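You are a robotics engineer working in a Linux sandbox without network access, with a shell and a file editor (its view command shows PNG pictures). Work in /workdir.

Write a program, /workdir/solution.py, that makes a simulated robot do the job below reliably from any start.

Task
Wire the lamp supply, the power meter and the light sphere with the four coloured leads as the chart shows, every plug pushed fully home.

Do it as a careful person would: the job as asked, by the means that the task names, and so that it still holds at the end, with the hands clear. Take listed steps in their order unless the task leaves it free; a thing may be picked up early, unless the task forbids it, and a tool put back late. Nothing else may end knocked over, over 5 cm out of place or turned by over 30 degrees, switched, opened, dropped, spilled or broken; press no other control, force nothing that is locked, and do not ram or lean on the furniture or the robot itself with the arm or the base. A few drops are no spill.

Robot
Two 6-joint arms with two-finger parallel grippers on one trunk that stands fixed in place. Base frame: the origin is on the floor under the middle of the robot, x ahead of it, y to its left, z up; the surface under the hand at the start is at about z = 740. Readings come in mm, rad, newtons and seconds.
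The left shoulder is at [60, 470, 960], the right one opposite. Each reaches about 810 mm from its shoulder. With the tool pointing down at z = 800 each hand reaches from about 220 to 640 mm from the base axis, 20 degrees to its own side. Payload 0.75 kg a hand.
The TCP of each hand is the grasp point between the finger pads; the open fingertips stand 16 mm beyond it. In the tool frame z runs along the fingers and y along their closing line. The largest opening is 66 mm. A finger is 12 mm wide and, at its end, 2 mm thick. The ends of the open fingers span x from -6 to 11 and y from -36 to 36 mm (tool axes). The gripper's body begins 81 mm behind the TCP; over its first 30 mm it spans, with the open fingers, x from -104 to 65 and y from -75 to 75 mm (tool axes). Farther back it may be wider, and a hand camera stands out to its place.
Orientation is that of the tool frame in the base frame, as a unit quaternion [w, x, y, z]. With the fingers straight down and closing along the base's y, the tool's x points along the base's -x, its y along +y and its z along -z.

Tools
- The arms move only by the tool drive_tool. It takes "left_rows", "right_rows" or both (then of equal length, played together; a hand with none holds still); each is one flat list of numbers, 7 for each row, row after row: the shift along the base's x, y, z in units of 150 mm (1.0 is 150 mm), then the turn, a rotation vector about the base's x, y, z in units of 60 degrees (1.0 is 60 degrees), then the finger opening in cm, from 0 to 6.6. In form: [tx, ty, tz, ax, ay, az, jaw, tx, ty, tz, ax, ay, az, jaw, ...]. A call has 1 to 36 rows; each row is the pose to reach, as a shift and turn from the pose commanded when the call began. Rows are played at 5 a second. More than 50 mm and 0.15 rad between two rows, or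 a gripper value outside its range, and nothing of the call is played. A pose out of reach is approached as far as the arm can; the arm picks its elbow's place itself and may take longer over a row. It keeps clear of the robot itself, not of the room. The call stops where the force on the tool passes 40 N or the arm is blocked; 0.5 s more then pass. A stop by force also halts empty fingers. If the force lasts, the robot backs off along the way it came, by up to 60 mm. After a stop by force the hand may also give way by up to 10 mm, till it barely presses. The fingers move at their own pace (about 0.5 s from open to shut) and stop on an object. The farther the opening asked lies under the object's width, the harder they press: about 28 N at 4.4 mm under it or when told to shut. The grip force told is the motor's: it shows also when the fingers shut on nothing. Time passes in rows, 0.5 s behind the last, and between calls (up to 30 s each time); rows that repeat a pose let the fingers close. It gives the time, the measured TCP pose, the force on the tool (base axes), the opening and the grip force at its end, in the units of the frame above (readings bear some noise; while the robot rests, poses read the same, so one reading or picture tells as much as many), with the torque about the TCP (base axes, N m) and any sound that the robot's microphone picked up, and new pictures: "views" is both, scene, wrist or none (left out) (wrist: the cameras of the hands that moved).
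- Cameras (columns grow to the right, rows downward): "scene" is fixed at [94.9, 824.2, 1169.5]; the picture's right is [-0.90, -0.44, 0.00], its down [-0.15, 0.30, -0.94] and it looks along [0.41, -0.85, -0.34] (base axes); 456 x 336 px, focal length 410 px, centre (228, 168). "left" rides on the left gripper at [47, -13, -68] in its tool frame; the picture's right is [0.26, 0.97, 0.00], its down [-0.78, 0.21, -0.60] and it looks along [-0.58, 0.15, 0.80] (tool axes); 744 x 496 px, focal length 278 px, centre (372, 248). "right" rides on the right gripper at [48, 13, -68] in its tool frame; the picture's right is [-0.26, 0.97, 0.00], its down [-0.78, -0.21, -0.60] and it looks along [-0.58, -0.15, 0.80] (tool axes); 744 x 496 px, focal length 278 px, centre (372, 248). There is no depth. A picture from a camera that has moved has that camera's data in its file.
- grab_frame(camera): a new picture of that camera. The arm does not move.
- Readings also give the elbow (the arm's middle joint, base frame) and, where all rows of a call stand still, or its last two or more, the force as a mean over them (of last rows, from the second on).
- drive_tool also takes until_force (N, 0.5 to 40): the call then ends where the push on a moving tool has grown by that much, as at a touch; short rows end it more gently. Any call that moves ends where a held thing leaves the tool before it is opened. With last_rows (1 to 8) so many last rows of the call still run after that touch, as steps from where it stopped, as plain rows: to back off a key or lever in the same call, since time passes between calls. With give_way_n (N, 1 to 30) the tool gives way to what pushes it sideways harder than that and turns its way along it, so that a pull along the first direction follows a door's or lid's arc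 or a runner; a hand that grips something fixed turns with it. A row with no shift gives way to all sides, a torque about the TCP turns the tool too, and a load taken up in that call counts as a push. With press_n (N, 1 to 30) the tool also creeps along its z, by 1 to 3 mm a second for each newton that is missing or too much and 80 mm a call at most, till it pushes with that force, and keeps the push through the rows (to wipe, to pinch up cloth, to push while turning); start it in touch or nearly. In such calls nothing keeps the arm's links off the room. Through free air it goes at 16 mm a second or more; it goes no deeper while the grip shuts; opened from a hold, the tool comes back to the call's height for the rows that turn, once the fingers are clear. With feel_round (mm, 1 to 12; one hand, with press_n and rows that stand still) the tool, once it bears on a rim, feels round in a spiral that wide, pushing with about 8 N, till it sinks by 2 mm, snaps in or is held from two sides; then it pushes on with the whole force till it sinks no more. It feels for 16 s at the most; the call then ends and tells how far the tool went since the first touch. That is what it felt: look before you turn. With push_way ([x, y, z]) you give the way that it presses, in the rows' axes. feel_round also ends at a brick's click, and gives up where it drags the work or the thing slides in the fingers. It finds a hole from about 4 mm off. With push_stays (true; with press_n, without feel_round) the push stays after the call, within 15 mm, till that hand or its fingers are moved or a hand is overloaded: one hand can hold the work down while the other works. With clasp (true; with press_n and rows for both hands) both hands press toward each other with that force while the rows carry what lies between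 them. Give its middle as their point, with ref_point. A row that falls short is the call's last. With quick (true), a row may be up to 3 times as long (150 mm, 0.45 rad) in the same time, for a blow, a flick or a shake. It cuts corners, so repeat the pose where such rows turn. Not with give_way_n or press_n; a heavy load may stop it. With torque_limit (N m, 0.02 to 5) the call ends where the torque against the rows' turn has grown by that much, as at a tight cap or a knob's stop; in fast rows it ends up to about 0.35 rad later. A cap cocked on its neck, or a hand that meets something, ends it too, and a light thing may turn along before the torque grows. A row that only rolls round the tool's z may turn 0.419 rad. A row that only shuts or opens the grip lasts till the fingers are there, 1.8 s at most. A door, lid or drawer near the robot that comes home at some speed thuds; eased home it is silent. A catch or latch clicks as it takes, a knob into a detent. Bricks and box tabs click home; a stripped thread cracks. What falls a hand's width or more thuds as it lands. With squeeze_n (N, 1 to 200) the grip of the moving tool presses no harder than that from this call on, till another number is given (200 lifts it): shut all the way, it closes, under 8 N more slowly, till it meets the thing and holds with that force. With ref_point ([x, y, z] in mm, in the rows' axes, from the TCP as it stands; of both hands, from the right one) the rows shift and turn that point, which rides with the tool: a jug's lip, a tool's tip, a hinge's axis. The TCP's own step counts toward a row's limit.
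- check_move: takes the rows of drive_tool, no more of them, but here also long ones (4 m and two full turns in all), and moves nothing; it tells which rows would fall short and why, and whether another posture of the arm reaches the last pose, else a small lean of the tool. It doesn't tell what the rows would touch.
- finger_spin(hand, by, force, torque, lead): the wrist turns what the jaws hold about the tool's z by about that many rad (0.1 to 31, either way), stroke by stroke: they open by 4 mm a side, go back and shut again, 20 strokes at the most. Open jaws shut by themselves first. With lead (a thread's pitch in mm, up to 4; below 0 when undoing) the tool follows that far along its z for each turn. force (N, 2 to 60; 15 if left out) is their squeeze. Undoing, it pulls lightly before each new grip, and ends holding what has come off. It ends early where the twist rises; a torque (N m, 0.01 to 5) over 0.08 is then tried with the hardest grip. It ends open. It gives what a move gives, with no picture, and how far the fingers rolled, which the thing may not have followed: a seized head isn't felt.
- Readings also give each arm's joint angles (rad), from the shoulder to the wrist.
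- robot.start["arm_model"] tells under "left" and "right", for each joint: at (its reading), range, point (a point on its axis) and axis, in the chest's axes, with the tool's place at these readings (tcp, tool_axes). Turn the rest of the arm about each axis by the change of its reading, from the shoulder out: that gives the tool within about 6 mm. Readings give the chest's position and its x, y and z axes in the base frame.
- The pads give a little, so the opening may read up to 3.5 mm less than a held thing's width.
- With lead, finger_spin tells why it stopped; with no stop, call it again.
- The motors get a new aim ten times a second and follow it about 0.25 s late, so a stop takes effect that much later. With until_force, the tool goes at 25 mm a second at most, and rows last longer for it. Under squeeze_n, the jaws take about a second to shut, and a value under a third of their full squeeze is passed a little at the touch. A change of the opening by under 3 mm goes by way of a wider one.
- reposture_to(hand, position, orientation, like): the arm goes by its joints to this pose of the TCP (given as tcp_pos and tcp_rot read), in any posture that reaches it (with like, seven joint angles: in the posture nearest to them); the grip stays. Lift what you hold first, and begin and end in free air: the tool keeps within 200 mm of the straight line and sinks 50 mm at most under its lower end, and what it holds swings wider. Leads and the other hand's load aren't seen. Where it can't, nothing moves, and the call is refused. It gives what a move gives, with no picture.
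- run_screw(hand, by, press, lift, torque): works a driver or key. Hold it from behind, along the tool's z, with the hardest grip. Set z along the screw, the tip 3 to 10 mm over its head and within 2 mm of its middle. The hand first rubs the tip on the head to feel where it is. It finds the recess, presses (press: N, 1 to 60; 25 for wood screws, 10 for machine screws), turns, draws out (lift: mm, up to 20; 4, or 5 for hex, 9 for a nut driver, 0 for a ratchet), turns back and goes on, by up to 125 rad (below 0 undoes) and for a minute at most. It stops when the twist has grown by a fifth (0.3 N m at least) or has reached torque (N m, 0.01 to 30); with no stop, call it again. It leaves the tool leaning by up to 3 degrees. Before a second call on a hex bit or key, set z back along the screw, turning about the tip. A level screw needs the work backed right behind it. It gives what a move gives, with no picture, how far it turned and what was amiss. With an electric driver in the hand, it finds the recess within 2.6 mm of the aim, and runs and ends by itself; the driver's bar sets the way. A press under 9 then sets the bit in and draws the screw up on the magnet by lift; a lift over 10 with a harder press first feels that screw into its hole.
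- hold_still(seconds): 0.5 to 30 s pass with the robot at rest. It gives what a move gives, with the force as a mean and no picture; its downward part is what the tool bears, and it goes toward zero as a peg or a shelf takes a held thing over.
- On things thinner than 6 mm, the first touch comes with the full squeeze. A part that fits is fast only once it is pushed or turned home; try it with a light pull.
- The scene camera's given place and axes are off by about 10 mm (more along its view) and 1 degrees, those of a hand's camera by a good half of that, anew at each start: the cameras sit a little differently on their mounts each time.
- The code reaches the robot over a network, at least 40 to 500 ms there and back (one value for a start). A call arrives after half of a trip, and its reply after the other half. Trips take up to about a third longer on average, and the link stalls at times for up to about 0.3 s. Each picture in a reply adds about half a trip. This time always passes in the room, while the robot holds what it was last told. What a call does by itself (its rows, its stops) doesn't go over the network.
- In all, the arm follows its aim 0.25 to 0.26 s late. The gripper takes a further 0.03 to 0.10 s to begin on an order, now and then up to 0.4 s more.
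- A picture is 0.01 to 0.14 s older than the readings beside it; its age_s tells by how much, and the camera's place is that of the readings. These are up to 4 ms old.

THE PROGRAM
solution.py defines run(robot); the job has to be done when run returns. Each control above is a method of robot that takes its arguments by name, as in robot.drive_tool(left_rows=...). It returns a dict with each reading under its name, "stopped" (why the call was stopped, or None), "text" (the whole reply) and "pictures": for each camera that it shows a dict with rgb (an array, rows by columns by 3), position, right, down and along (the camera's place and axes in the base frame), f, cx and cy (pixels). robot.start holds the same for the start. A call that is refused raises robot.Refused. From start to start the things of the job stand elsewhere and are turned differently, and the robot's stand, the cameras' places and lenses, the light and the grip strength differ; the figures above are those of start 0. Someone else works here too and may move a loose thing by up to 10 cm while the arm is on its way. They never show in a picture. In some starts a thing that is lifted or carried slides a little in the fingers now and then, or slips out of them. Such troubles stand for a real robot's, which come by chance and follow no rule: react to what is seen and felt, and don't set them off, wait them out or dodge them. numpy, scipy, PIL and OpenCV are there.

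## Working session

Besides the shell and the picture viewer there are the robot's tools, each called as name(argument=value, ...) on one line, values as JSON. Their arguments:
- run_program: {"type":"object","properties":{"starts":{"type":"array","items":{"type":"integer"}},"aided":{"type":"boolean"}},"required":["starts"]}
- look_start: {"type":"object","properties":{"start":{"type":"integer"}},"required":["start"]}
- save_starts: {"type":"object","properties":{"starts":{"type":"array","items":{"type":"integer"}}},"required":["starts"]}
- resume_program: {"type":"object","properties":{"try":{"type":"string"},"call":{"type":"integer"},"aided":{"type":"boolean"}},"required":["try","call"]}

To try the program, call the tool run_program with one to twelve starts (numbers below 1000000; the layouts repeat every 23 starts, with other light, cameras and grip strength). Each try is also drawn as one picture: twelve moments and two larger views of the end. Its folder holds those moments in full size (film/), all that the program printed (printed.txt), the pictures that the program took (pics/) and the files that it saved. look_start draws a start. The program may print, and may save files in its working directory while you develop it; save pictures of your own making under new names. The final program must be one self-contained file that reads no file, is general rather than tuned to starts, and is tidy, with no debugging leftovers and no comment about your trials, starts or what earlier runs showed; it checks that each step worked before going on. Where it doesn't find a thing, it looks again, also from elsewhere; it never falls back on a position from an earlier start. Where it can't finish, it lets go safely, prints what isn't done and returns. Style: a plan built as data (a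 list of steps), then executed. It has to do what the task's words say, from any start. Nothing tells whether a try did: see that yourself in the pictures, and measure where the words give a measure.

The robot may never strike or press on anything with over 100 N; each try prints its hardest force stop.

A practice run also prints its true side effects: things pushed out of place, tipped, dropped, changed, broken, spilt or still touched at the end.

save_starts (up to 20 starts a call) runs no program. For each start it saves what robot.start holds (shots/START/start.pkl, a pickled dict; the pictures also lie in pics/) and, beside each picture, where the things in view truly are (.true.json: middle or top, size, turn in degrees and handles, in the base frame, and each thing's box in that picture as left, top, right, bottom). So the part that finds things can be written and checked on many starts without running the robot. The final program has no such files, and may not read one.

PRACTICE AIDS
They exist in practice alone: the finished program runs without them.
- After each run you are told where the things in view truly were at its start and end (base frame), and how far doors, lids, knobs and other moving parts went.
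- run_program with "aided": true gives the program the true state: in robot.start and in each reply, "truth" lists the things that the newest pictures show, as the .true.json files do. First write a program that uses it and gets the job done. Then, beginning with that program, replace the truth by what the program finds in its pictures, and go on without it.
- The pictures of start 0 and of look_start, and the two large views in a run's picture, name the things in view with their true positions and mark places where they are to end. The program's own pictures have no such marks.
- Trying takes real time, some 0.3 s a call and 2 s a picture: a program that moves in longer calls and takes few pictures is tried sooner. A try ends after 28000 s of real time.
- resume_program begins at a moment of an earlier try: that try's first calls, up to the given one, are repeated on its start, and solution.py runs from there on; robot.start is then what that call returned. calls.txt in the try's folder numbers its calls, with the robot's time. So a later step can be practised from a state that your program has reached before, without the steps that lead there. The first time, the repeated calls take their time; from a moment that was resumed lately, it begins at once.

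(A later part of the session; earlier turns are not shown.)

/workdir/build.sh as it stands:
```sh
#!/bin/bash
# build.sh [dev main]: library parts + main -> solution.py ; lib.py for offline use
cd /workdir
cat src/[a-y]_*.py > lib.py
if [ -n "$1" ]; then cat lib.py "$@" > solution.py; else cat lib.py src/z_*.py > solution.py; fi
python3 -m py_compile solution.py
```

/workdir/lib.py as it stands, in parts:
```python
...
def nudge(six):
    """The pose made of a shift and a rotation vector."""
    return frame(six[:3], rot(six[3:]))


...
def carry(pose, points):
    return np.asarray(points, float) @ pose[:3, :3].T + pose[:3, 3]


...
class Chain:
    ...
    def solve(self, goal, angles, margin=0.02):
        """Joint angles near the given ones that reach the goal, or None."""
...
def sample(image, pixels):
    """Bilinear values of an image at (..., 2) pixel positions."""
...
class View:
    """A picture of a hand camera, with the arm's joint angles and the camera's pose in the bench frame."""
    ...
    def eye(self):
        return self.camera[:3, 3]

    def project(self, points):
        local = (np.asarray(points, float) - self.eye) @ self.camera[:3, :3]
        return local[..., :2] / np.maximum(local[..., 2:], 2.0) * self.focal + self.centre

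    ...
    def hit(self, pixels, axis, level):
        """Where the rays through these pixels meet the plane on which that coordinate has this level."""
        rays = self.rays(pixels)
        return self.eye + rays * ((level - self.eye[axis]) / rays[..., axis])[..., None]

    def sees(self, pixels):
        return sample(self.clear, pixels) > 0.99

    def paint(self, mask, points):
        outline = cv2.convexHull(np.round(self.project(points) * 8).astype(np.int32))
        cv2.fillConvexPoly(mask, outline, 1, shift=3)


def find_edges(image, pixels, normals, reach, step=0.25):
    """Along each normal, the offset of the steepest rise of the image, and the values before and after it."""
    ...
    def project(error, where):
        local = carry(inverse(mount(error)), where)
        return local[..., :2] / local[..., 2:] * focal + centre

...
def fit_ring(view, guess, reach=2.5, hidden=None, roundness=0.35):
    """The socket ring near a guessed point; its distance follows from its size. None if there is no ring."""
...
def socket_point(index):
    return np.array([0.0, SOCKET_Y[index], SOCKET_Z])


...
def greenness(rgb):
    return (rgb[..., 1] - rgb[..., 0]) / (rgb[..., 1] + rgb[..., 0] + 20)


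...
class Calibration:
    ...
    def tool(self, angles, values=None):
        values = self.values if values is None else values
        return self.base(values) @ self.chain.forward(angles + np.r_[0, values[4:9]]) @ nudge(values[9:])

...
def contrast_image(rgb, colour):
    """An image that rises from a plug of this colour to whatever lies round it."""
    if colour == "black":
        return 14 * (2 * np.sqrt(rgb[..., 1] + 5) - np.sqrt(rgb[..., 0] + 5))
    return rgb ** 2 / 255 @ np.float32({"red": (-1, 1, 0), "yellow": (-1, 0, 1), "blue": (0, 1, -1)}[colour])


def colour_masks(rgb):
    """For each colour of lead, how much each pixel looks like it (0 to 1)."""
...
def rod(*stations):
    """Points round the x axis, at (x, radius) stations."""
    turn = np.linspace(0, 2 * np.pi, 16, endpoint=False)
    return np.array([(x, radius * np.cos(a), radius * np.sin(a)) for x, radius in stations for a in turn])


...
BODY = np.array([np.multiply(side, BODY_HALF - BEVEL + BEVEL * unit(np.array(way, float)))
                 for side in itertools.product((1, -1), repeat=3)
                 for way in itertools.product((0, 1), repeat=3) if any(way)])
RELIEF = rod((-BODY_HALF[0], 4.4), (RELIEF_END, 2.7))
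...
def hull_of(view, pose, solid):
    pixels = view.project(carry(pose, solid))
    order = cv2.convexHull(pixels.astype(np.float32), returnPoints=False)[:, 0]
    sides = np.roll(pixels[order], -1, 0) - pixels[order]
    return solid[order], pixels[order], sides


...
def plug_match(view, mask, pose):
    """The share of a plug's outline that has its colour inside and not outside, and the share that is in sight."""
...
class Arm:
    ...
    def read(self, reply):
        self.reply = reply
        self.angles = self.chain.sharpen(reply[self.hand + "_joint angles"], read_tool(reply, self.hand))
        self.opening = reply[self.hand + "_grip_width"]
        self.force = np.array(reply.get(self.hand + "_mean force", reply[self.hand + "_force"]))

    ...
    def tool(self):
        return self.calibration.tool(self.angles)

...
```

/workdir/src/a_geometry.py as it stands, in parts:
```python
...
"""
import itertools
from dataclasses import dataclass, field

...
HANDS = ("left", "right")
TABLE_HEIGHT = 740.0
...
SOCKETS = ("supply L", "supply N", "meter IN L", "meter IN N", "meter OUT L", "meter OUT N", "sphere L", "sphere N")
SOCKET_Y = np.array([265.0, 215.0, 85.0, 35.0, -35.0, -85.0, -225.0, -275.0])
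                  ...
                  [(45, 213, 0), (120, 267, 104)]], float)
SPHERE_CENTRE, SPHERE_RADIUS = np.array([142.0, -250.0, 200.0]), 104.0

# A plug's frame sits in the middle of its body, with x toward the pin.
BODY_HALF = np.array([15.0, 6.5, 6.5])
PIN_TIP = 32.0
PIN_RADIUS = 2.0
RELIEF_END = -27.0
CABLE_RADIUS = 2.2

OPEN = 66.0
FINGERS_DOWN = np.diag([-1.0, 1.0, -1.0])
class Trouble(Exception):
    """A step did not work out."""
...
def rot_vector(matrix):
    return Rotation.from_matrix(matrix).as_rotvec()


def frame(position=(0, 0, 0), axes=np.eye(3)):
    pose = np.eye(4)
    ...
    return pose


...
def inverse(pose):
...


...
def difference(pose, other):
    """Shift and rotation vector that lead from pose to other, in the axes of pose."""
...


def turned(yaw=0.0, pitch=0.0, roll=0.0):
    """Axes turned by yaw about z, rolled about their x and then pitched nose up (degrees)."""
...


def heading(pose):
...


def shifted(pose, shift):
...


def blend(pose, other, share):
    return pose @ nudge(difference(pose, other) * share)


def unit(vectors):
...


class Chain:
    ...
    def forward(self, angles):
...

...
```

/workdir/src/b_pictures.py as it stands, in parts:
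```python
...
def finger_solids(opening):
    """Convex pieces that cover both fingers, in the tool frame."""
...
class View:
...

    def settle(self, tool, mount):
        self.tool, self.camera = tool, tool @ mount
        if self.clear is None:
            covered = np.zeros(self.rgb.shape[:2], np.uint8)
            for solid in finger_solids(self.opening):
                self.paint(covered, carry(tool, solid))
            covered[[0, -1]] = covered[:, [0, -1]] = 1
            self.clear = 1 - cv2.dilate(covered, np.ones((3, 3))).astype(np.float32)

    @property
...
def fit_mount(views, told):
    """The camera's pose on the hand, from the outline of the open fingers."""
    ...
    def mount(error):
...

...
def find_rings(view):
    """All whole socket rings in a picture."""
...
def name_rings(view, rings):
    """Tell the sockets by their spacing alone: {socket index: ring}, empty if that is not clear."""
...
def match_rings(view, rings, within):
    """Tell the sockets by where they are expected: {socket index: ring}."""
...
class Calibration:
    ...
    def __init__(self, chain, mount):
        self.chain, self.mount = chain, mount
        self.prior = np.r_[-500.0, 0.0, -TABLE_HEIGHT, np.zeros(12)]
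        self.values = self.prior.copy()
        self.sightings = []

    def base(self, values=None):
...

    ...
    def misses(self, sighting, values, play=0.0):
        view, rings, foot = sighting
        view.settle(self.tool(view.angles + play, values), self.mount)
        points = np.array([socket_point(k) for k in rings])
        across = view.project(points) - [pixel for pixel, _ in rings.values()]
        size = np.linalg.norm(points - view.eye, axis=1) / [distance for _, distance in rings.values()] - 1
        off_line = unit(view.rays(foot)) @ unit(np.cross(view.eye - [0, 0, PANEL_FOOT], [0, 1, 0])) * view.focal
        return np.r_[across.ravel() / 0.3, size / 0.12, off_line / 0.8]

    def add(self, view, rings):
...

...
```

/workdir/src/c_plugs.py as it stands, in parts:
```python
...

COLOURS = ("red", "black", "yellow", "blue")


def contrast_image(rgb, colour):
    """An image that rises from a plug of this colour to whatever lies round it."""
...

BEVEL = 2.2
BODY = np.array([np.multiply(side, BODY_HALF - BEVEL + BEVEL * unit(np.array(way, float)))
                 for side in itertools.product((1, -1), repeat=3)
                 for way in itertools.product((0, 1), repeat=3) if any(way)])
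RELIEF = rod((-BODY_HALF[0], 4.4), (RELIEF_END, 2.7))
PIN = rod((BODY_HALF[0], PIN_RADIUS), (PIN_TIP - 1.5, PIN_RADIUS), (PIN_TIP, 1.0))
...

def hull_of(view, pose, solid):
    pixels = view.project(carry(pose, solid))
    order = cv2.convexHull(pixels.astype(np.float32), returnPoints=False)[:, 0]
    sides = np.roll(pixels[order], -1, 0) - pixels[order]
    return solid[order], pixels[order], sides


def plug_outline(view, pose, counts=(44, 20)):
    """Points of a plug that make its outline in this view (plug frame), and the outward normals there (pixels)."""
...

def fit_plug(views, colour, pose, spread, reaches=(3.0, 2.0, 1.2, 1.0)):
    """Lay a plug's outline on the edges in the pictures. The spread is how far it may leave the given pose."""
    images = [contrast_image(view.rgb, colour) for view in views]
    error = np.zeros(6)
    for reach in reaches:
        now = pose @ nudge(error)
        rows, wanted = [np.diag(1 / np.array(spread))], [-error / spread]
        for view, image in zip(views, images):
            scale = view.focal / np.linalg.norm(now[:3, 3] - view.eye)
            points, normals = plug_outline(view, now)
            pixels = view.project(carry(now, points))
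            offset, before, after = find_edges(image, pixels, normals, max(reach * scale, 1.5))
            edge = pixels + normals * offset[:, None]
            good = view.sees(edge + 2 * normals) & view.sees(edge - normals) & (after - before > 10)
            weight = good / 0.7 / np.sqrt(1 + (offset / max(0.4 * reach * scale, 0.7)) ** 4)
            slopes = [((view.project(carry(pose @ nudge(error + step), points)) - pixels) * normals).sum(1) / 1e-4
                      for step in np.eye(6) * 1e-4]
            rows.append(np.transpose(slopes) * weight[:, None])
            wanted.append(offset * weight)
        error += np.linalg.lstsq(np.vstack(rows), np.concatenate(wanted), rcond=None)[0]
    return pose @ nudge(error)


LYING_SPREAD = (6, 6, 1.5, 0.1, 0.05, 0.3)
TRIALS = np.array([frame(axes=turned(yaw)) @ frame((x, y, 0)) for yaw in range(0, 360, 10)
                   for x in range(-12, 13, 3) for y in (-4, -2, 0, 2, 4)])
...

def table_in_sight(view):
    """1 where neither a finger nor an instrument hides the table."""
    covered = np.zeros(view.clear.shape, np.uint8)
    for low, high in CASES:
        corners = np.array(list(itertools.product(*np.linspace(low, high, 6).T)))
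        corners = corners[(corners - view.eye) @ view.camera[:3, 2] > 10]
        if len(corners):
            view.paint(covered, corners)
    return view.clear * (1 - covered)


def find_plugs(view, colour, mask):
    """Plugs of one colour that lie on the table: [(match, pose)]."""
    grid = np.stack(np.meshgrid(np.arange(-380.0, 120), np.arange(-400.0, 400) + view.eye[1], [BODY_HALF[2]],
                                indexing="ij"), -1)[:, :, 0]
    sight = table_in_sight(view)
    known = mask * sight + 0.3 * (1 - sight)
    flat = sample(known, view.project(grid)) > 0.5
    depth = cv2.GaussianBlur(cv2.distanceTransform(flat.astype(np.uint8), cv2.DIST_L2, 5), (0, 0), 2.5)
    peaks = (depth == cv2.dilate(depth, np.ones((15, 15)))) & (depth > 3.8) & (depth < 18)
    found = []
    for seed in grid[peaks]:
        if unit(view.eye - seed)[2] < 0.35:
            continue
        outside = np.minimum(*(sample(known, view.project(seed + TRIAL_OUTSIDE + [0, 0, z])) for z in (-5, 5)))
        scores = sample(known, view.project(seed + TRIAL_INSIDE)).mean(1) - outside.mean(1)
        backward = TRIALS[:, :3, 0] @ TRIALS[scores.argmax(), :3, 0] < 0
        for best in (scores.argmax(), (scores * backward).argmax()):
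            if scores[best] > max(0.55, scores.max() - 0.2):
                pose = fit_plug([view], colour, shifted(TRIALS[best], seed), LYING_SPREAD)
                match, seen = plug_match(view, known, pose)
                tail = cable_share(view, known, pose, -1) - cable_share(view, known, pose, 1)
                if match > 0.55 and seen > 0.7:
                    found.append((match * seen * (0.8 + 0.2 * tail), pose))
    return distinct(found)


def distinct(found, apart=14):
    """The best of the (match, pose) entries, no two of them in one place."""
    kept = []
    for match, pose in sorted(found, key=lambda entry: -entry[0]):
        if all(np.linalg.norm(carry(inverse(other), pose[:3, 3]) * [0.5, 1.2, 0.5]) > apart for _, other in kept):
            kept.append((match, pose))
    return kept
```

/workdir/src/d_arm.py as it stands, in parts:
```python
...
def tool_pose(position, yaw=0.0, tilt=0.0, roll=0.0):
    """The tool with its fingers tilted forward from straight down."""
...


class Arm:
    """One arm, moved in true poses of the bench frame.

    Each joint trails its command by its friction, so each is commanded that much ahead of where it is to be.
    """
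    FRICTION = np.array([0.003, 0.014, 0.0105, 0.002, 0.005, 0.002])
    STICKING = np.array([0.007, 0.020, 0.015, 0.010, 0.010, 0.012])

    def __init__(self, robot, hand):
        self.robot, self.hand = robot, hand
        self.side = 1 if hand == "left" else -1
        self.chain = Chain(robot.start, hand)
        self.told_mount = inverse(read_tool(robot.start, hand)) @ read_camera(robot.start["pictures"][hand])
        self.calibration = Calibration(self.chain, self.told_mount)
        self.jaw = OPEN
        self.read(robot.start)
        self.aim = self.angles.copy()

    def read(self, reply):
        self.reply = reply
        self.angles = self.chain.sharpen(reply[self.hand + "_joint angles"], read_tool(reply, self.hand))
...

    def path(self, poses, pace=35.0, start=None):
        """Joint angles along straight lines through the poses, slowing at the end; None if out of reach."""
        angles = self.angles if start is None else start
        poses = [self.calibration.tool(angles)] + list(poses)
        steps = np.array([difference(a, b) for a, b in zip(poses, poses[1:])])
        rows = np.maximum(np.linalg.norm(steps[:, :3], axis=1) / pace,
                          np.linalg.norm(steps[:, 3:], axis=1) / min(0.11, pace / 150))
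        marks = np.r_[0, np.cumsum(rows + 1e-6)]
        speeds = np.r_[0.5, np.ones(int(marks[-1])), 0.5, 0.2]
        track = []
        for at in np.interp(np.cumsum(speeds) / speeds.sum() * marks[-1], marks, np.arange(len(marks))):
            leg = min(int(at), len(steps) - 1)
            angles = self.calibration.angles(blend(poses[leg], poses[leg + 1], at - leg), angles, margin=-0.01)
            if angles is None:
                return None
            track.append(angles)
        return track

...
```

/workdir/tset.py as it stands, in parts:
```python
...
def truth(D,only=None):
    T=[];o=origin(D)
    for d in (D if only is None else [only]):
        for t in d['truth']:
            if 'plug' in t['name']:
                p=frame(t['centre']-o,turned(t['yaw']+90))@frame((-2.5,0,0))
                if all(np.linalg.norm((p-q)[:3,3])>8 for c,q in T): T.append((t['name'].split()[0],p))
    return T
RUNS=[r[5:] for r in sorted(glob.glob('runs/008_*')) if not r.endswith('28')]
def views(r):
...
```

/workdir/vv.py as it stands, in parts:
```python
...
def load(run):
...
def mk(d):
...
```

View /workdir/tmp/m.png

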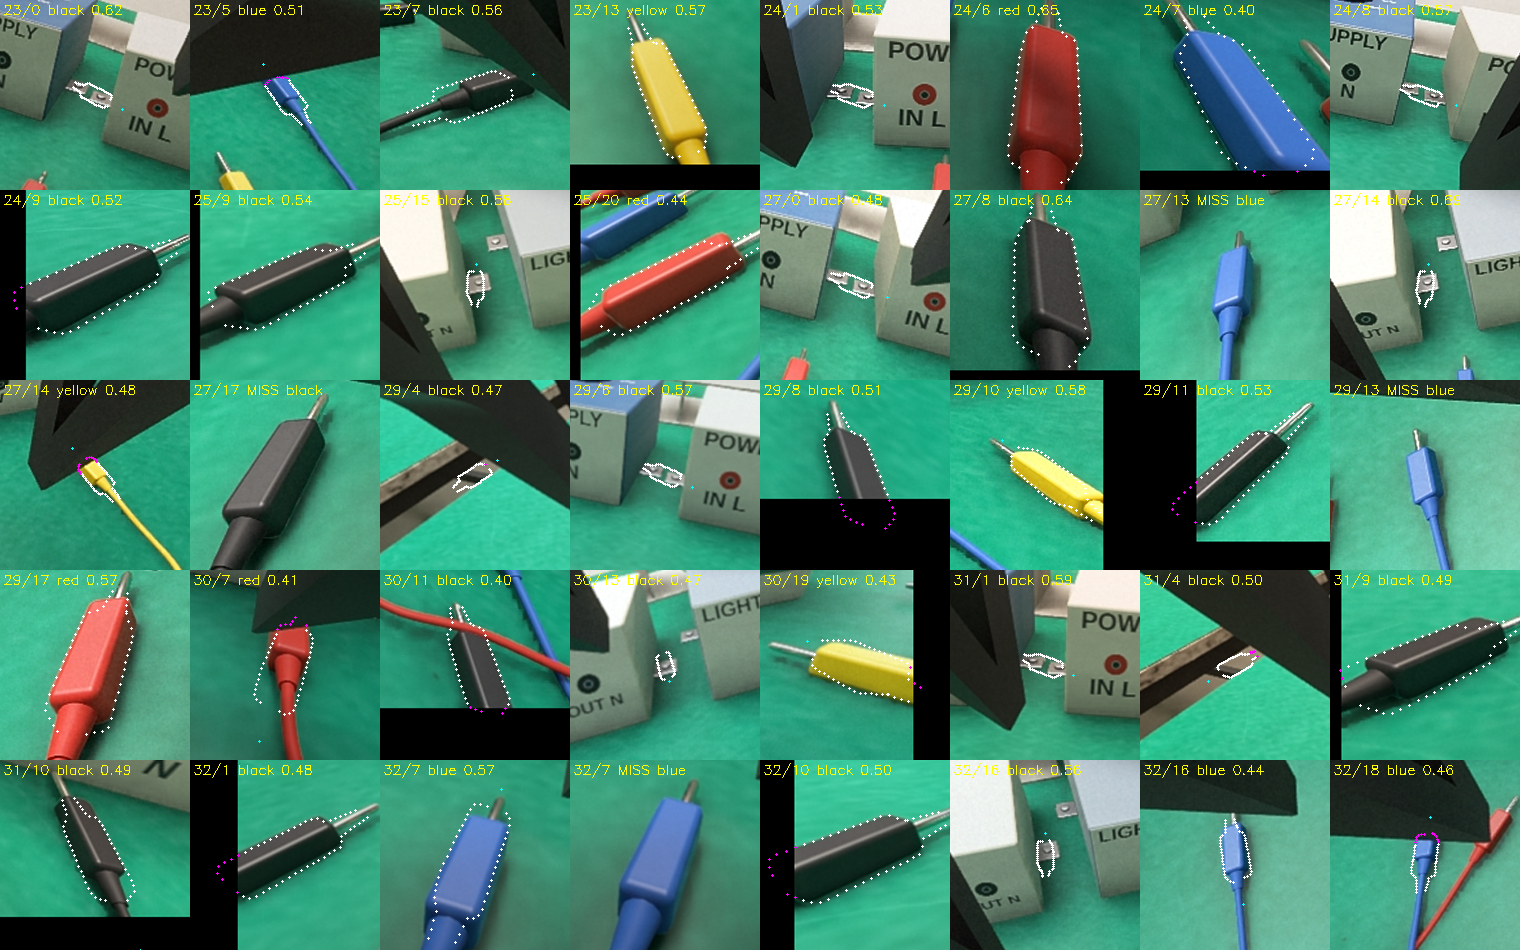

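```bash
cd /workdir && python3 - <<'EOF'
s=open('src/a_geometry.py').read()
a=s.index("CASES =");b=s.index("SPHERE_CENTRE")
s=s[:a]+'''# Their three cases, the supply's knob and the mounting lugs, each as two opposite corners of a box.
CASES = np.array([[(0, 171, 0), (180, 309, 84)], [(0, -120, 0), (160, 120, 84)], [(0, -329, 0), (275, -171, 84)],
                  [(45, 213, 0), (120, 267, 104)], [(72, 145, 0), (104, 335, 8)], [(64, -146, 0), (96, 146, 8)],
                  [(122, -355, 0), (154, -145, 8)]], float)
'''+s[b:]
open('src/a_geometry.py','w').write(s)
s=open('src/c_plugs.py').read()
s=s.replace('''LYING_SPREAD =''','''def slide_plug(view, mask, pose, steps):
    """Of the given small steps from a pose, the one that best lays the plug's outline on the mask."""
    points, normals = plug_outline(view, pose)
    pixels = view.project(np.einsum("nij,kj->nki", pose[:3] @ steps, np.c_[points, np.ones(len(points))]))
    normals = normals * max(1.2, view.focal / np.linalg.norm(pose[:3, 3] - view.eye))
    contrast = sum(sample(mask, pixels - gap * normals) - sample(mask, pixels + gap * normals) for gap in (1, 2.2))
    return pose @ steps[contrast.mean(1).argmax()]


LYING_STEPS = np.array([frame((x, y, 0), turned(yaw)) for x in range(-14, 15, 2) for y in range(-3, 4)
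                        for yaw in range(-9, 10, 3)])
LYING_SPREAD =''')
s=s.replace('''                pose = fit_plug([view], colour, shifted(TRIALS[best], seed), LYING_SPREAD)
''','''                pose = slide_plug(view, known, shifted(TRIALS[best], seed), LYING_STEPS)
                pose = fit_plug([view], colour, pose, LYING_SPREAD)
''')
s=s.replace("reaches=(3.0, 2.0, 1.2, 1.0)","reaches=(2.0, 1.2, 1.0)")
s=s.replace("if unit(view.eye - seed)[2] < 0.35:","if unit(view.eye - seed)[2] < 0.35 or abs(seed[1]) > 600:")
s=s.replace("if match > 0.55 and seen > 0.7:","if match > 0.6 and seen > 0.85 and tail > -0.3:")
open('src/c_plugs.py','w').write(s)
EOF
./build.sh devhead.py devpick.py dev4.py; python3 t_plug.py
```

```text
red False 147 [ 0.2 -0.1  0.1 -0.1 -0.6 -0.   9.4] [1.  1.  0.8 4.1 1.3 1.8 0.7] [6.7 7.8]
red True 21 [-0.2 -0.2  0.4 -0.  -2.2 -0.   9. ] [1.1 0.6 0.8 3.5 1.1 0.6 0.7] [7.2 8.1]
   false [0.45, 0.45, 0.54, 0.56, 0.58] miss 0
black False 147 [-0.4  0.3  0.2 -0.1 -0.7 -0.2  8.5] [1.  0.8 0.6 5.6 0.9 1.5 0.9] [5.7 6.8]
black True 22 [-0.1  0.2 -0.6  3.6 -2.2  0.1  7.9] [0.8 0.6 0.8 2.8 1.6 0.5 0.6] [6.5 7.2]
   false [0.44, 0.47, 0.49, 0.5, 0.6, 0.61, 0.63, 0.63, 0.7] miss 1
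yellow False 99 [ 0.1 -0.8  0.2  1.4 -0.6  0.7  9.1] [0.9 1.1 0.6 5.4 0.8 1.6 1. ] [5.1 7. ]
yellow True 18 [-0.4  0.4  1.  -2.  -2.3  0.4  9.1] [0.7 0.7 0.8 1.4 1.  0.5 0.5] [8.5 8.6]
   false [0.57] miss 1
blue False 140 [ 0.6 -0.3 -0.1  0.2 -0.4  0.1  9.4] [0.9 1.  0.7 4.5 1.4 1.8 0.6] [7.1 8.2]
blue True 20 [ 0.5  0.2 -0.  -0.9 -2.2  0.1  9.2] [0.9 0.5 0.6 3.1 0.9 0.7 0.5] [8.4 8.5]
   false [0.51] miss 0
17.222484588623047
```

View /workdir/tmp/m.png

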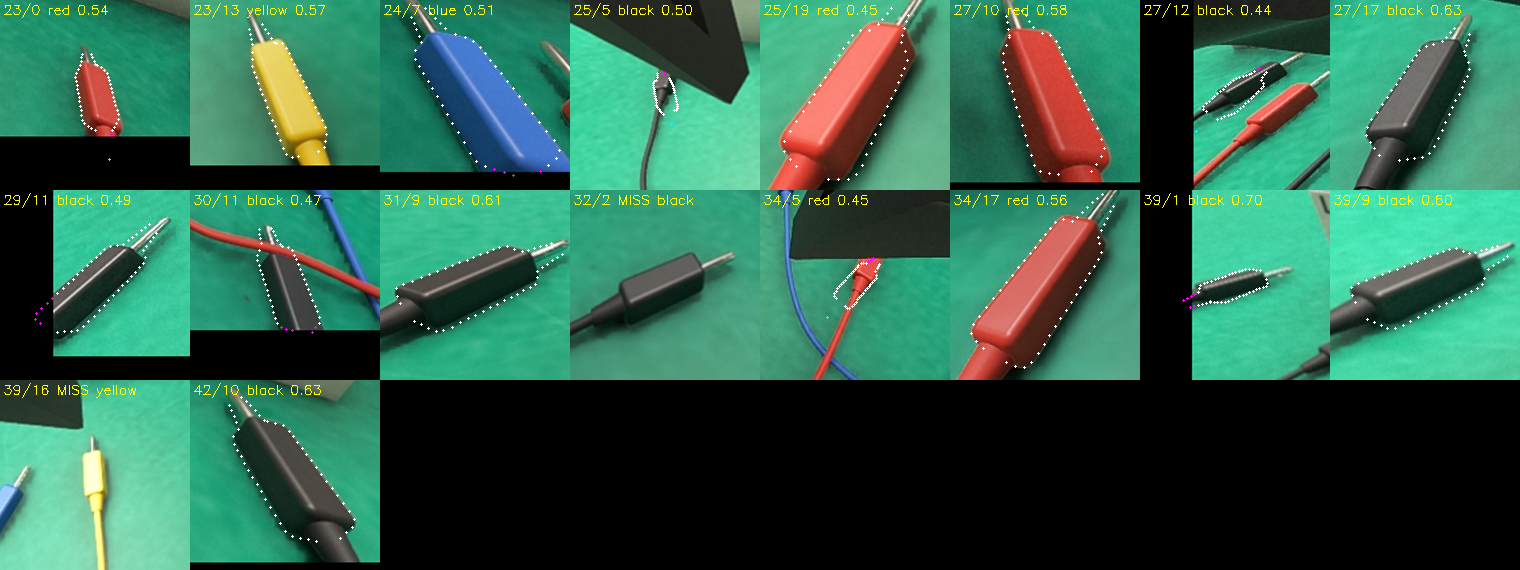

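```bash
cd /workdir && python3 - <<'EOF'
s=open('src/c_plugs.py').read()
s=s.replace("""                if match > 0.6 and seen > 0.85 and tail > -0.3:""","""                whole = seen > 0.85 and view.sees(view.project(carry(pose, [(-40, 0, 0), (22, 0, 0)]))).all()
                if match > 0.6 and whole and tail > 0:""")
open('src/c_plugs.py','w').write(s)
EOF
./build.sh devhead.py devpick.py dev4.py; cat > t_dim.py <<'EOF'
from tset import *
import lib
S=[]
for r in RUNS:
    D=views(r);T=truth(D)
    for d in D:
        v=mk(d);M=None
        for c,x in T:
            if c!='black' and x[2,3]<6.5 and np.linalg.norm(x[:3,3]-v.eye)<190 and v.sees(v.project(carry(x,np.r_[BODY,RELIEF]*1.3))).all():
                M=M or colour_masks(v.rgb);p=fit_plug([v],c,shifted(x,(0,0,.5)),(4,4,.7,.01,.001,.05),(3,2,1.2,1))
                if plug_match(v,M[c],p)[0]>.85:
                    im=contrast_image(v.rgb,c);u=np.maximum(v.project(p[:3,3]).astype(int)-150,0)
                    w=View.__new__(View);w.__dict__.update(focal=v.focal,centre=v.centre-u,camera=v.camera)
                    S.append([w,c,p,im[u[1]:u[1]+300,u[0]:u[0]+300].copy(),v.rgb[u[1]:u[1]+300,u[0]:u[0]+300].copy()])
print(len(S))
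def solids(m):
    B=np.array([np.multiply(side,np.array([m[0],m[1],m[2]])-m[3]+m[3]*unit(np.array(way,float))) for side in itertools.product((1,-1),repeat=3) for way in itertools.product((0,1),repeat=3) if any(way)])
    return B,rod((-m[0],m[4]),(m[5],m[6]))
m=np.array([15,6.5,6.5,2.2,4.4,-27,2.7,0,0,0]);CI=dict(red=7,yellow=8,blue=9)
def dist(v,p,so,E):
    out=[]
    for s in so:
        _,px,ed=hull_of(v,p,s);out.append(((E[:,None]-px)*unit(ed)[:,::-1]*[1,-1]).sum(2).max(1))
    return np.min(out,0)
np.set_printoptions(precision=2)
for it in range(6):
    lib.BODY,lib.RELIEF=so=solids(m);ds=[solids(m+e*.02) for e in np.eye(10)[:7]];N=np.eye(10)*1.;b=np.zeros(10);keep=[];rr=[]
    for s in S:
        v,c,p,im,_=s;P,Nn=plug_outline(v,p);px=v.project(carry(p,P));o,be,af=find_edges(im,px,Nn,3);E=(px+Nn*o[:,None])[af-be>15]
        r0=dist(v,p,so,E);r=r0-m[CI[c]];w=1/np.sqrt(1+(r/.6)**4)/.5;rr.append(r)
        A=np.zeros((len(r),10));A[:,:7]=np.transpose([(dist(v,p,x,E)-r0)/.02 for x in ds]);A[:,CI[c]]=-1
        B=np.transpose([(dist(v,p@nudge(e*1e-3),so,E)-r0)/1e-3 for e in np.eye(6)[[0,1,2,5]]])
        A=np.vstack([A*w[:,None],np.zeros(10)]);B=np.vstack([B*w[:,None],[0,0,1/.8,0]]);r=np.r_[r*w,(p[2,3]-6.5)/.8]
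        Bi=np.linalg.pinv(B);Q=np.eye(len(r))-B@Bi;N+=A.T@Q@A;b-=A.T@Q@r;keep.append((Bi,A,r))
    dm=np.linalg.solve(N,b);m+=dm
    for s,(Bi,A,r) in zip(S,keep):
        e=np.zeros(6);e[[0,1,2,5]]=-Bi@(r+A@dm);s[2]=s[2]@nudge(e)
    print(m,np.median(abs(np.concatenate(rr))).round(3),np.mean([s[2][2,3] for s in S]).round(2))
# mean picture of the pin
x=np.arange(5,42,.1);y=np.arange(-9,9,.1);P=np.stack(np.broadcast_arrays(x[None],y[:,None],0.),-1)
G=np.mean([sample(s[4],s[0].project(carry(s[2],P))) for s in S if unit(s[0].eye-s[2][:3,3])[2]>.75],0)
print([(round(a,1),round(float(g),2)) for a,g in zip(x[240:300:5],greenness(G)[90,240:300:5])]);print(greenness(G)[60:121:5,200])
EOF
python3 t_dim.py 2>&1 | sed 's/np.float64//g'
```

```text
67
[ 15.44   6.49   6.44   2.18   4.52 -26.63   2.88  -0.26  -0.14  -0.35] 0.5 6.49
[ 15.61   6.48   6.44   2.15   4.51 -26.48   2.94  -0.28  -0.14  -0.45] 0.242 6.49
[ 15.72   6.47   6.45   2.14   4.48 -26.4    2.97  -0.29  -0.14  -0.49] 0.221 6.49
[ 15.79   6.47   6.45   2.14   4.47 -26.25   2.99  -0.29  -0.14  -0.51] 0.215 6.5
[ 15.82   6.46   6.44   2.13   4.45 -26.16   3.01  -0.27  -0.11  -0.49] 0.211 6.5
[ 15.84   6.46   6.44   2.12   4.44 -26.11   3.03  -0.28  -0.13  -0.49] 0.231 6.51
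[((29.0), 0.01), ((29.5), 0.01), ((30.0), 0.01), ((30.5), 0.02), ((31.0), 0.02), ((31.5), 0.02), ((32.0), 0.04), ((32.5), 0.06), ((33.0), 0.11), ((33.5), 0.17), ((34.0), 0.25), ((34.5), 0.33)]
[0.42 0.37 0.28 0.17 0.07 0.02 0.   0.02 0.07 0.19 0.31 0.39 0.43]
```

```bash
cd /workdir && python3 - <<'EOF'
s=open('src/a_geometry.py').read()
s=s.replace("BODY_HALF = np.array([15.0, 6.5, 6.5])\nPIN_TIP = 32.0","BODY_HALF = np.array([16.0, 6.5, 6.5])\nPIN_LENGTH = 17.0\nPIN_TIP = BODY_HALF[0] + PIN_LENGTH").replace("RELIEF_END = -27.0","RELIEF_END = -26.0")
open('src/a_geometry.py','w').write(s)
s=open('src/c_plugs.py').read()
s=s.replace("rod((-BODY_HALF[0], 4.4), (RELIEF_END, 2.7))","rod((-BODY_HALF[0], 4.5), (RELIEF_END, 3.0))")
s=s.replace("wanted.append(offset * weight)","wanted.append((offset + EDGE_BLUR) * weight)").replace("BEVEL = 2.2\n","BEVEL = 2.2\nEDGE_BLUR = 0.35\n")
open('src/c_plugs.py','w').write(s)
EOF
sed -i 's/frame((-2.5,0,0))/frame((-3.5,0,0))/' tset.py
./build.sh devhead.py devpick.py dev4.py; python3 t_plug.py; cat > t_held.py <<'EOF'
from vv import *
np.set_printoptions(precision=2)
D=load('007_start0')
for sp in((1.5,.3,1.5,.02,.06,.02),(2,1,2,.02,.06,.02)):
  for k0,ks in((7,(7,10,11,13)),(27,(27,32,33,35,36,40,45,47,48,50,53,54))):
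    H=inverse(D[k0]['tool'])@D[k0]['plug']
    for k in ks:
        v=mk(D[k]);p=fit_plug([v],'red',v.tool@H,sp)
        if k==k0: H=inverse(v.tool)@p
        hid=np.zeros(v.rgb.shape[:2],np.uint8)
        for so in(BODY,PIN): v.paint(hid,carry(p,so))
        S=socket_point(0 if k0==7 else 2);r=fit_ring(v,S,3,cv2.dilate(hid,np.ones((5,5))))
        if r: S=v.hit(r.pixel,0,0.)
        if k!=k0: print(k,D[k]['tag'],carry(p,[PIN_TIP,0,0])-S,r and round(r.share,2),rot_vector(p[:3,:3])*57,np.array(plug_match(v,colour_masks(v.rgb)['red'],p)))
EOF
python3 t_held.py
```

```text
red False 119 [ 0.6  0.   0.6 -0.3  0.4  0.1  9.7] [0.8 0.8 0.7 2.9 0.6 1.  0.4] [7.6 8.9]
red True 13 [ 1.1 -0.1  0.4 -0.7  0.9  0.1  9.5] [0.8 0.5 0.9 3.5 1.2 0.5 0.4] [8.7 8.9]
   false [] miss 13
black False 132 [ 0.3  0.2  0.7 -0.3 -0.1  0.4  8.9] [0.8 0.6 0.4 2.3 0.7 0.8 0.7] [6.6 7.8]
black True 10 [ 0.6  0.1 -0.2  1.7 -1.3  0.2  8.6] [1.2 0.6 0.9 2.3 1.  0.4 0.5] [7.7 7.8]
   false [0.63] miss 12
yellow False 79 [ 0.9 -0.3  0.6  1.7  0.1  0.1  9.8] [0.6 0.8 0.4 1.6 0.6 0.8 0.4] [7.3 9.3]
yellow True 11 [ 1.   0.3  0.7  0.4  0.2 -0.   9.5] [0.6 0.6 0.6 1.3 0.5 0.4 0.4] [9.1 9.1]
   false [] miss 12
blue False 117 [ 0.9 -0.1  0.5 -0.1  0.3 -0.1  9.7] [0.8 0.8 0.6 2.4 0.6 0.7 0.3] [8.3 9.2]
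blue True 14 [ 1.3  0.2  0.3 -0.5  0.1 -0.1  9.5] [0.6 0.6 0.6 2.1 0.6 0.4 0.4] [8.8 9. ]
   false [] miss 8
19.661582946777344
10 gap4 [-3.29  0.2  -1.8 ] 0.48 [-0.52  3.88  1.16] [0.95 0.48]
11 in [-0.17 -0.61 -5.71] 0.58 [-0.34  4.63  1.09] [1.   0.48]
13 F8 [ 0.04 -0.69 -5.57] 0.6 [-0.34  4.13  1.23] [1.   0.45]
32 gap4 [-2.04  0.43 -1.02] 0.46 [-0.95  0.98  0.55] [0.89 0.45]
33 test(1, 0) [ 1.09 -0.31 -1.31] 0.44 [-1.04  0.98  1.24] [0.84 0.45]
35 test(0, 1) [ 0.7  -2.96  2.33] 0.48 [-1.88  0.75  0.38] [0.84 0.45]
36 test(0, -1) [ 4.89 -0.24  0.2 ] 0.38 [-1.87  0.48  0.7 ] [0.84 0.45]
40 test(0, -1.8) [ 4.74 -0.18  0.16] 0.38 [-2.25  1.04  0.54] [0.84 0.45]
45 in [ 4.64 -0.25  0.4 ] 0.38 [-1.68  0.41  0.38] [0.84 0.45]
47 F8 [ 9.61 -0.18  0.41] 0.31 [-1.73  0.43 -0.18] [0.84 0.45]
48 F12 [12.09 -0.42 -0.49] None [-1.72  0.92 -0.2 ] [0.84 0.45]
50 F20 [17.1  -0.54 -0.98] None [-1.74  1.62 -0.43] [0.95 0.45]
53 relax [16.64  0.1  -0.05] None [-1.77  1.33  0.06] [0.95 0.45]
54 open [16.88  0.21 -0.91] None [-1.24  1.6   0.32] [0.93 1.  ]
10 gap4 [-3.29  0.19 -1.82] 0.48 [-0.59  3.92  1.16] [0.95 0.48]
11 in [-0.21 -0.6  -5.72] 0.58 [-0.36  4.72  1.13] [1.   0.48]
13 F8 [ 0.12 -0.63 -5.68] 0.6 [-0.39  4.09  1.25] [1.   0.47]
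32 gap4 [-1.98  0.43 -1.06] 0.46 [-0.99  0.94  0.54] [0.89 0.45]
33 test(1, 0) [ 1.15 -0.29 -1.34] 0.44 [-1.16  0.97  1.27] [0.84 0.45]
35 test(0, 1) [ 0.74 -2.97  2.38] 0.48 [-2.02  0.59  0.34] [0.84 0.45]
36 test(0, -1) [ 4.87 -0.25  0.2 ] 0.38 [-1.92  0.55  0.72] [0.84 0.45]
40 test(0, -1.8) [ 4.85 -0.16  0.22] 0.38 [-2.27  0.83  0.55] [0.84 0.45]
45 in [ 4.64 -0.21  0.28] 0.38 [-1.78  0.6   0.44] [0.84 0.45]
47 F8 [ 9.68 -0.11  0.33] 0.31 [-1.78  0.46 -0.12] [0.84 0.45]
48 F12 [12.13 -0.4  -0.5 ] None [-1.76  0.89 -0.19] [0.84 0.45]
50 F20 [17.26 -0.55 -1.02] None [-1.82  1.51 -0.46] [0.95 0.45]
53 relax [16.53  0.05 -0.09] None [-1.86  1.56  0.06] [0.95 0.45]
54 open [17.17  0.25 -0.88] None [-1.47  1.21  0.28] [0.95 1.  ]
```

```bash
cd /workdir && cat > t_all.py <<'EOF'
from tset import *
for r in RUNS:
    D=views(r);print(r[-2:],D[3]['mount'][:3,3],D[-1]['mount'][:3,3],D[0]['f'],D[-1]['f'])
EOF
python3 t_all.py; python3 - <<'EOF'
import pickle,glob
for f in glob.glob('/workdir/runs/00[34]_*/log.pkl'):
    for e in pickle.load(open(f,'rb')):
        t=e[1].get('text','')
        for l in t.split('\n'):
            if 'reach' in l or 'command' in l: print(l[:300])
EOF
```

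```text
23 [ 50.9 -18.7 -63.5] [ 49.2  22.4 -53.8] 277.8 277.8
24 [ 43.5 -12.4 -62.5] [ 43.5 -12.4 -62.5] 277.8 277.8
25 [ 42.9 -15.8 -61.6] [ 52.8  14.  -61.8] 277.8 277.8
27 [ 45.5 -17.1 -66.9] [ 52.2   9.2 -76.4] 277.8 277.8
29 [ 52.9 -13.1 -70.6] [ 44.5   9.9 -63.8] 277.8 277.8
30 [ 43.6 -14.2 -66.6] [ 49.7   8.2 -72.6] 277.8 277.8
31 [ 51.6  -8.8 -64.3] [ 51.6  -8.8 -64.3] 277.8 277.8
32 [ 41.5 -16.5 -52.5] [ 45.6  11.2 -71.4] 277.8 277.8
34 [ 40.4 -20.9 -70.9] [ 48.7  12.4 -71.7] 277.8 277.8
39 [ 51.2 -11.9 -67.1] [ 43.9  15.5 -59.2] 277.8 277.8
42 [ 53.9 -18.4 -77.4] [ 39.2  10.8 -64.4] 277.8 277.8
left hand out of reach, approached as far as the arm can: row 12 (row 12: joint 2 at its end (1 is at the shoulder); short by 19.0 mm and 0.07 rad)
right hand out of reach, approached as far as the arm can: row 12 (row 12: joint 2 at its end (1 is at the shoulder); short by 19.0 mm and 0.07 rad)
left hand out of reach, approached as far as the arm can: row 12 (row 12: joint 2 at its end (1 is at the shoulder); short by 18.0 mm and 0.07 rad)
right hand out of reach, approached as far as the arm can: row 12 (row 12: joint 2 at its end (1 is at the shoulder); short by 19.0 mm and 0.07 rad)
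left hand out of reach, approached as far as the arm can: row 12 (row 12: joint 2 at its end (1 is at the shoulder); short by 20.0 mm and 0.07 rad)
right hand out of reach, approached as far as the arm can: row 12 (row 12: joint 2 at its end (1 is at the shoulder); short by 18.0 mm and 0.07 rad)
```

```bash
cd /workdir && python3 - <<'EOF'
s=open('src/c_plugs.py').read()
s=s.replace("""                if match > 0.6 and whole and tail > 0:
                    found.append((match * seen * (0.8 + 0.2 * tail), pose))""","""                if match > 0.55 and seen > 0.7:
                    found.append((match * (0.8 + 0.2 * tail) * (1 if whole and tail > 0 else 0.6), pose))""")
s=s.replace('''def table_in_sight(view):
    """1 where neither a finger nor an instrument hides the table."""
    covered = np.zeros(view.clear.shape, np.uint8)
    for low, high in CASES:''','''def table_in_sight(view, boxes):
    """1 where neither a finger nor one of the boxes hides the table."""
    covered = np.zeros(view.clear.shape, np.uint8)
    for low, high in boxes:''')
s=s.replace("def find_plugs(view, colour, mask):","def find_plugs(view, colour, mask, sight):").replace("    sight = table_in_sight(view)\n","")
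s+='''HELD_SPREAD = (2, 0.6, 2, 0.02, 0.05, 0.02)
HELD_STEPS = np.array([frame((x, 0, z), turned(0, pitch)) for x in range(-12, 13, 2) for z in range(-6, 7)
                       for pitch in range(-30, 31, 5)])
SEATED_SPREAD = (3, 2, 1, 0.2, 0.02, 0.02)
SEATED_STEPS = np.array([frame((x, y, 0), turned(0, 0, roll)) for x in range(-14, 4) for y in range(-3, 4)
                         for roll in (0,)])


def find_held_plug(view, colour, expected):
    """The pose of the plug between the fingers, also if it has slid; None if it is not there."""
    mask = colour_masks(view.rgb)[colour] * view.clear + 0.5 * (1 - view.clear)
    slid = slide_plug(view, mask, expected, HELD_STEPS)
    poses = [fit_plug([view], colour, pose, HELD_SPREAD) for pose in (expected, slid)]
    matches = [edge_match(view, colour, pose) for pose in poses]
    best = int(matches[1] > matches[0] + 0.1)
    filled = sample(mask, view.project(carry(poses[best], [(x, 0, 3) for x in range(-24, 13, 3)]))).mean()
    return poses[best] if matches[best] > 0.45 and filled > 0.55 else None


def find_seated_plug(view, colour, socket):
    """The pose of the plug of this colour in a socket; None if there is none."""
    mask = colour_masks(view.rgb)[colour] * view.clear + 0.5 * (1 - view.clear)
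    poses = [slide_plug(view, mask, plug_in(socket, PIN_LENGTH, roll), SEATED_STEPS) for roll in (-30, 0, 30)]
    poses = [fit_plug([view], colour, pose, SEATED_SPREAD) for pose in poses]
    pose = max(poses, key=lambda pose: edge_match(view, colour, pose))
    filled = sample(mask, view.project(carry(pose, [(x, 0, 3) for x in range(-24, 13, 3)]))).mean()
    return pose if edge_match(view, colour, pose) > 0.5 and filled > 0.6 else None


'''
s=s.replace('''SEATED_STEPS = np.array([frame((x, y, 0), turned(0, 0, roll)) for x in range(-14, 4) for y in range(-3, 4)
                         for roll in (0,)])''','''SEATED_STEPS = np.array([frame((x, y, 0)) for x in range(-14, 4) for y in range(-3, 4)])''')
s=s.replace('''def fit_plug(''','''def edge_match(view, colour, pose):
    """The share of a plug's outline in sight that lies on an edge of the picture."""
    points, normals = plug_outline(view, pose)
    pixels = view.project(carry(pose, points))
    offset, before, after = find_edges(contrast_image(view.rgb, colour), pixels, normals, 3)
    seen = view.sees(pixels + 2 * normals) & view.sees(pixels - normals)
    return (seen & (np.abs(offset + EDGE_BLUR) < 1.2) & (after - before > 10)).sum() / max(seen.sum(), 12)


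def fit_plug(''',1)
s=s.replace('''def hull_of(''','''def plug_in(socket, depth, roll=0.0):
    """The pose of a plug whose pin is this deep in a socket (below 0: in front of it)."""
    return frame(socket_point(socket) + [depth - PIN_TIP, 0, 0], turned(0, 0, roll))


def hull_of(''',1)
open('src/c_plugs.py','w').write(s)

s=open('src/d_arm.py').read()
s=s.replace('''class Arm:
''','''HAND_POINTS = np.array([*itertools.product((-104, -60, -20, 20, 65), (-75, -37, 0, 37, 75), (-81, -111)),
                        *itertools.product((-55, 0, 55), (-55, 0, 55), (-150, -200, -250)),
                        *itertools.product((35, 62), (-28, 28), (-62,))], float)


def hand_clearance(tool, opening, boxes=CASES):
    """How far the hand, but for its fingertips, stays from the table, the sphere and the boxes."""
    fingers = np.concatenate(finger_solids(opening))
    points = carry(tool, np.r_[HAND_POINTS, fingers[fingers[:, 2] < 0]])
    outside = np.maximum(boxes[:, 0] - points[:, None], points[:, None] - boxes[:, 1]).max(2)
    return min(outside.min(), points[:, 2].min(), np.linalg.norm(points - SPHERE_CENTRE, axis=1).min() - SPHERE_RADIUS)


class Arm:
''')
s=s.replace('''    STICKING = np.array([0.007, 0.020, 0.015, 0.010, 0.010, 0.012])
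''','''    STICKING = np.array([0.007, 0.020, 0.015, 0.010, 0.010, 0.012])
    STIFFNESS = np.array([80, 220, 300, 70, 150, 60]) * 1000.0
''')
s=s.replace('''        self.aim = self.angles.copy()

    def read''','''        self.aim = self.angles.copy()
        self.parked = False

    def read''')
a=s.index("    def path(")
s=s[:a]+'''    def room(self, tool):
        """How far the joints stay from their ends in this pose (rad); below 0 if it is out of reach."""
        angles = self.calibration.angles(tool, self.chain.rest, margin=0.0)
        return -1.0 if angles is None else np.abs(angles[:, None] - self.chain.limits).min()

    def within_reach(self, tool):
        """This pose, drawn toward the arm's own side until it is easy to reach and clear of everything."""
        home = carry(self.calibration.base(), [290, 300 * self.side, 0])
        for share in np.arange(0, 1, 0.06):
            pose = shifted(tool, (home - tool[:3, 3]) * [share, share, 0])
            if self.room(pose) > 0.06 and hand_clearance(pose, OPEN) > 20:
                return pose
        raise Trouble(f"the {self.hand} hand cannot get near {np.round(tool[:3, 3])}")

    def gaze(self, point, distance, tilt=15.0, yaw=0.0):
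        """A pose from which the camera sees a point below the fingers."""
        tool = tool_pose((0, 0, 0), yaw, tilt)
        sight = self.calibration.mount[:3, 3] + distance * unit(np.array([-0.27, 0.07 * self.side, 1]))
        return self.within_reach(shifted(tool, point - carry(tool, sight)))

    def path(self, poses, pace=35.0, start=None):
        """Joint angles along straight lines through the poses, slowing at the end."""
        angles = self.angles if start is None else start
        poses = [self.calibration.tool(angles)] + list(poses)
        steps = np.array([difference(a, b) for a, b in zip(poses, poses[1:])])
        rows = np.maximum(np.linalg.norm(steps[:, :3], axis=1) / pace,
                          np.linalg.norm(steps[:, 3:], axis=1) / min(0.11, pace / 150))
        marks = np.r_[0, np.cumsum(rows + 1e-6)]
        speeds = np.r_[0.5, np.ones(int(marks[-1])), 0.5, 0.2]
        track = []
        for at in np.interp(np.cumsum(speeds) / speeds.sum() * marks[-1], marks, np.arange(len(marks))):
            leg = min(int(at), len(steps) - 1)
            angles = self.solve(blend(poses[leg], poses[leg + 1], at - leg), angles)
            track.append(angles)
        return track

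    def solve(self, tool, near):
        angles = self.calibration.angles(tool, near, margin=-0.02)
        if angles is None:
            raise Trouble(f"the {self.hand} hand cannot reach {np.round(tool[:3, 3])}")
        return angles

    def move(self, *poses, pace=35.0, jaw=None):
        self.follow(self.path(poses, pace), jaw)
        self.aim = self.angles + np.clip(self.aim - self.angles, -self.STICKING, self.STICKING)
        if self.reply["stopped"]:
            raise Trouble(f"the {self.hand} hand was stopped on its way")

    def follow(self, track, jaw=None, loads=0.0):
        ahead, aims = np.clip(self.aim - self.angles, -self.FRICTION, self.FRICTION), []
        for before, angles in zip([self.angles] + track, track):
            ahead = np.clip(ahead + 20 * (angles - before), -self.FRICTION, self.FRICTION)
            aims.append(angles + ahead)
        self.command(np.array(aims) + loads, jaw)

    def stroke(self, tool, run_up, jaw=None):
        """Draw back and come up to a pose, always in the same rhythm, so that friction acts the same each time."""
        shares = (0.6, 1, 1, 0.85, 0.6, 0.35, 0.15, 0.04, 0, 0)
        self.follow([self.solve(shifted(tool, -share * np.array(run_up)), self.angles) for share in shares], jaw)

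    def push(self, tool, travel, force, point):
        """Go on along x from a pose and bear along x, at a point of the tool, with a growing force.

        The joints are not equally soft, so each is commanded ahead by its own share of the load.
        """
        pose, jacobian = self.chain.jacobian(self.angles)
        way = self.calibration.base()[0, :3]
        load = jacobian.T @ np.r_[way, np.cross(pose[:3, :3] @ point, way)] / self.STIFFNESS
        shares = np.r_[np.linspace(0, 1, 3 + int(travel / 2))[1:], 1, 1]
        track = [self.solve(shifted(tool, (share * travel, 0, 0)), self.angles) for share in shares]
        self.follow(track, loads=np.outer(np.interp(shares, (0, 1), force), load))

    def relax(self):
        self.command([(self.aim + self.angles) / 2, self.angles, self.angles])

    def grip(self, jaw):
        self.command([self.aim, self.aim], jaw)

    def command(self, aims, jaw=None):
        """Play joint aims as rows of the drive tool."""
        self.jaw, self.parked = self.jaw if jaw is None else jaw, False
        origin = last = self.chain.forward(self.aim)
        rows = []
        for count, aim in enumerate(np.clip(aims, *(self.chain.limits + [0.01, -0.01]).T), 1):
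            goal = self.chain.forward(aim)
            step = difference(last, goal)
            parts = 1 + int(max(np.linalg.norm(step[:3]) / 48, np.linalg.norm(step[3:]) / 0.14))
            for part in range(1, parts + 1):
                pose = blend(last, goal, part / parts)
                rows += [*(pose[:3, 3] - origin[:3, 3]) / 150,
                         *rot_vector(pose[:3, :3] @ origin[:3, :3].T) / np.radians(60), self.jaw / 10]
            last, self.aim = goal, aim
            if len(rows) >= 7 * 30 or count == len(aims):
                self.read(self.robot.drive_tool(**{self.hand + "_rows": [float(value) for value in rows]}))
                if self.reply["stopped"] or any("out of reach" in key for key in self.reply):
                    self.aim = self.angles.copy()
                    return
                origin, rows = goal, []


'''
open('src/d_arm.py','w').write(s)
s=open('src/a_geometry.py').read()
s=s.replace("# A plug's frame","""# The chart: each lead and its two sockets, the left one first.
WIRING = {"red": ("supply L", "meter IN L"), "black": ("supply N", "meter IN N"),
          "yellow": ("meter OUT L", "sphere L"), "blue": ("meter OUT N", "sphere N")}
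LEAD_SOCKETS = {colour: [SOCKETS.index(name) for name in names] for colour, names in WIRING.items()}
SOCKET_COLOUR = {socket: colour for colour, sockets in LEAD_SOCKETS.items() for socket in sockets}

# A plug's frame""").replace("CABLE_RADIUS = 2.2\n","CABLE_RADIUS = 2.2\nCABLE_LENGTH = 325.0\n")
s=s.replace('''def blend(''','''def level(pose):
    return frame(pose[:3, 3], turned(heading(pose)))


def apart(pose, other):
    return np.linalg.norm(pose[:3, 3] - other[:3, 3])


def blend(''')
open('src/a_geometry.py','w').write(s)
s=open('src/c_plugs.py').read()
s=s.replace('COLOURS = ("red", "black", "yellow", "blue")\n\n\n','').replace("def distinct(found, apart=14):","def distinct(found):").replace("> apart for","> 14 for")
open('src/c_plugs.py','w').write(s)
EOF
cat > src/e_planning.py <<'EOF'
# ---------------------------------------------------------------- planning

GRASP_OPENING = 26.0
CARRY_HEIGHT = 72.0


@dataclass
class Grasp:
    """How an arm takes a lying plug: the fingers' tilt along it, their roll about it, and from which end."""
    arm: Arm
    tilt: float
    roll: float = 0.0
    yaw: float = 0.0
    cost: float = 0.0

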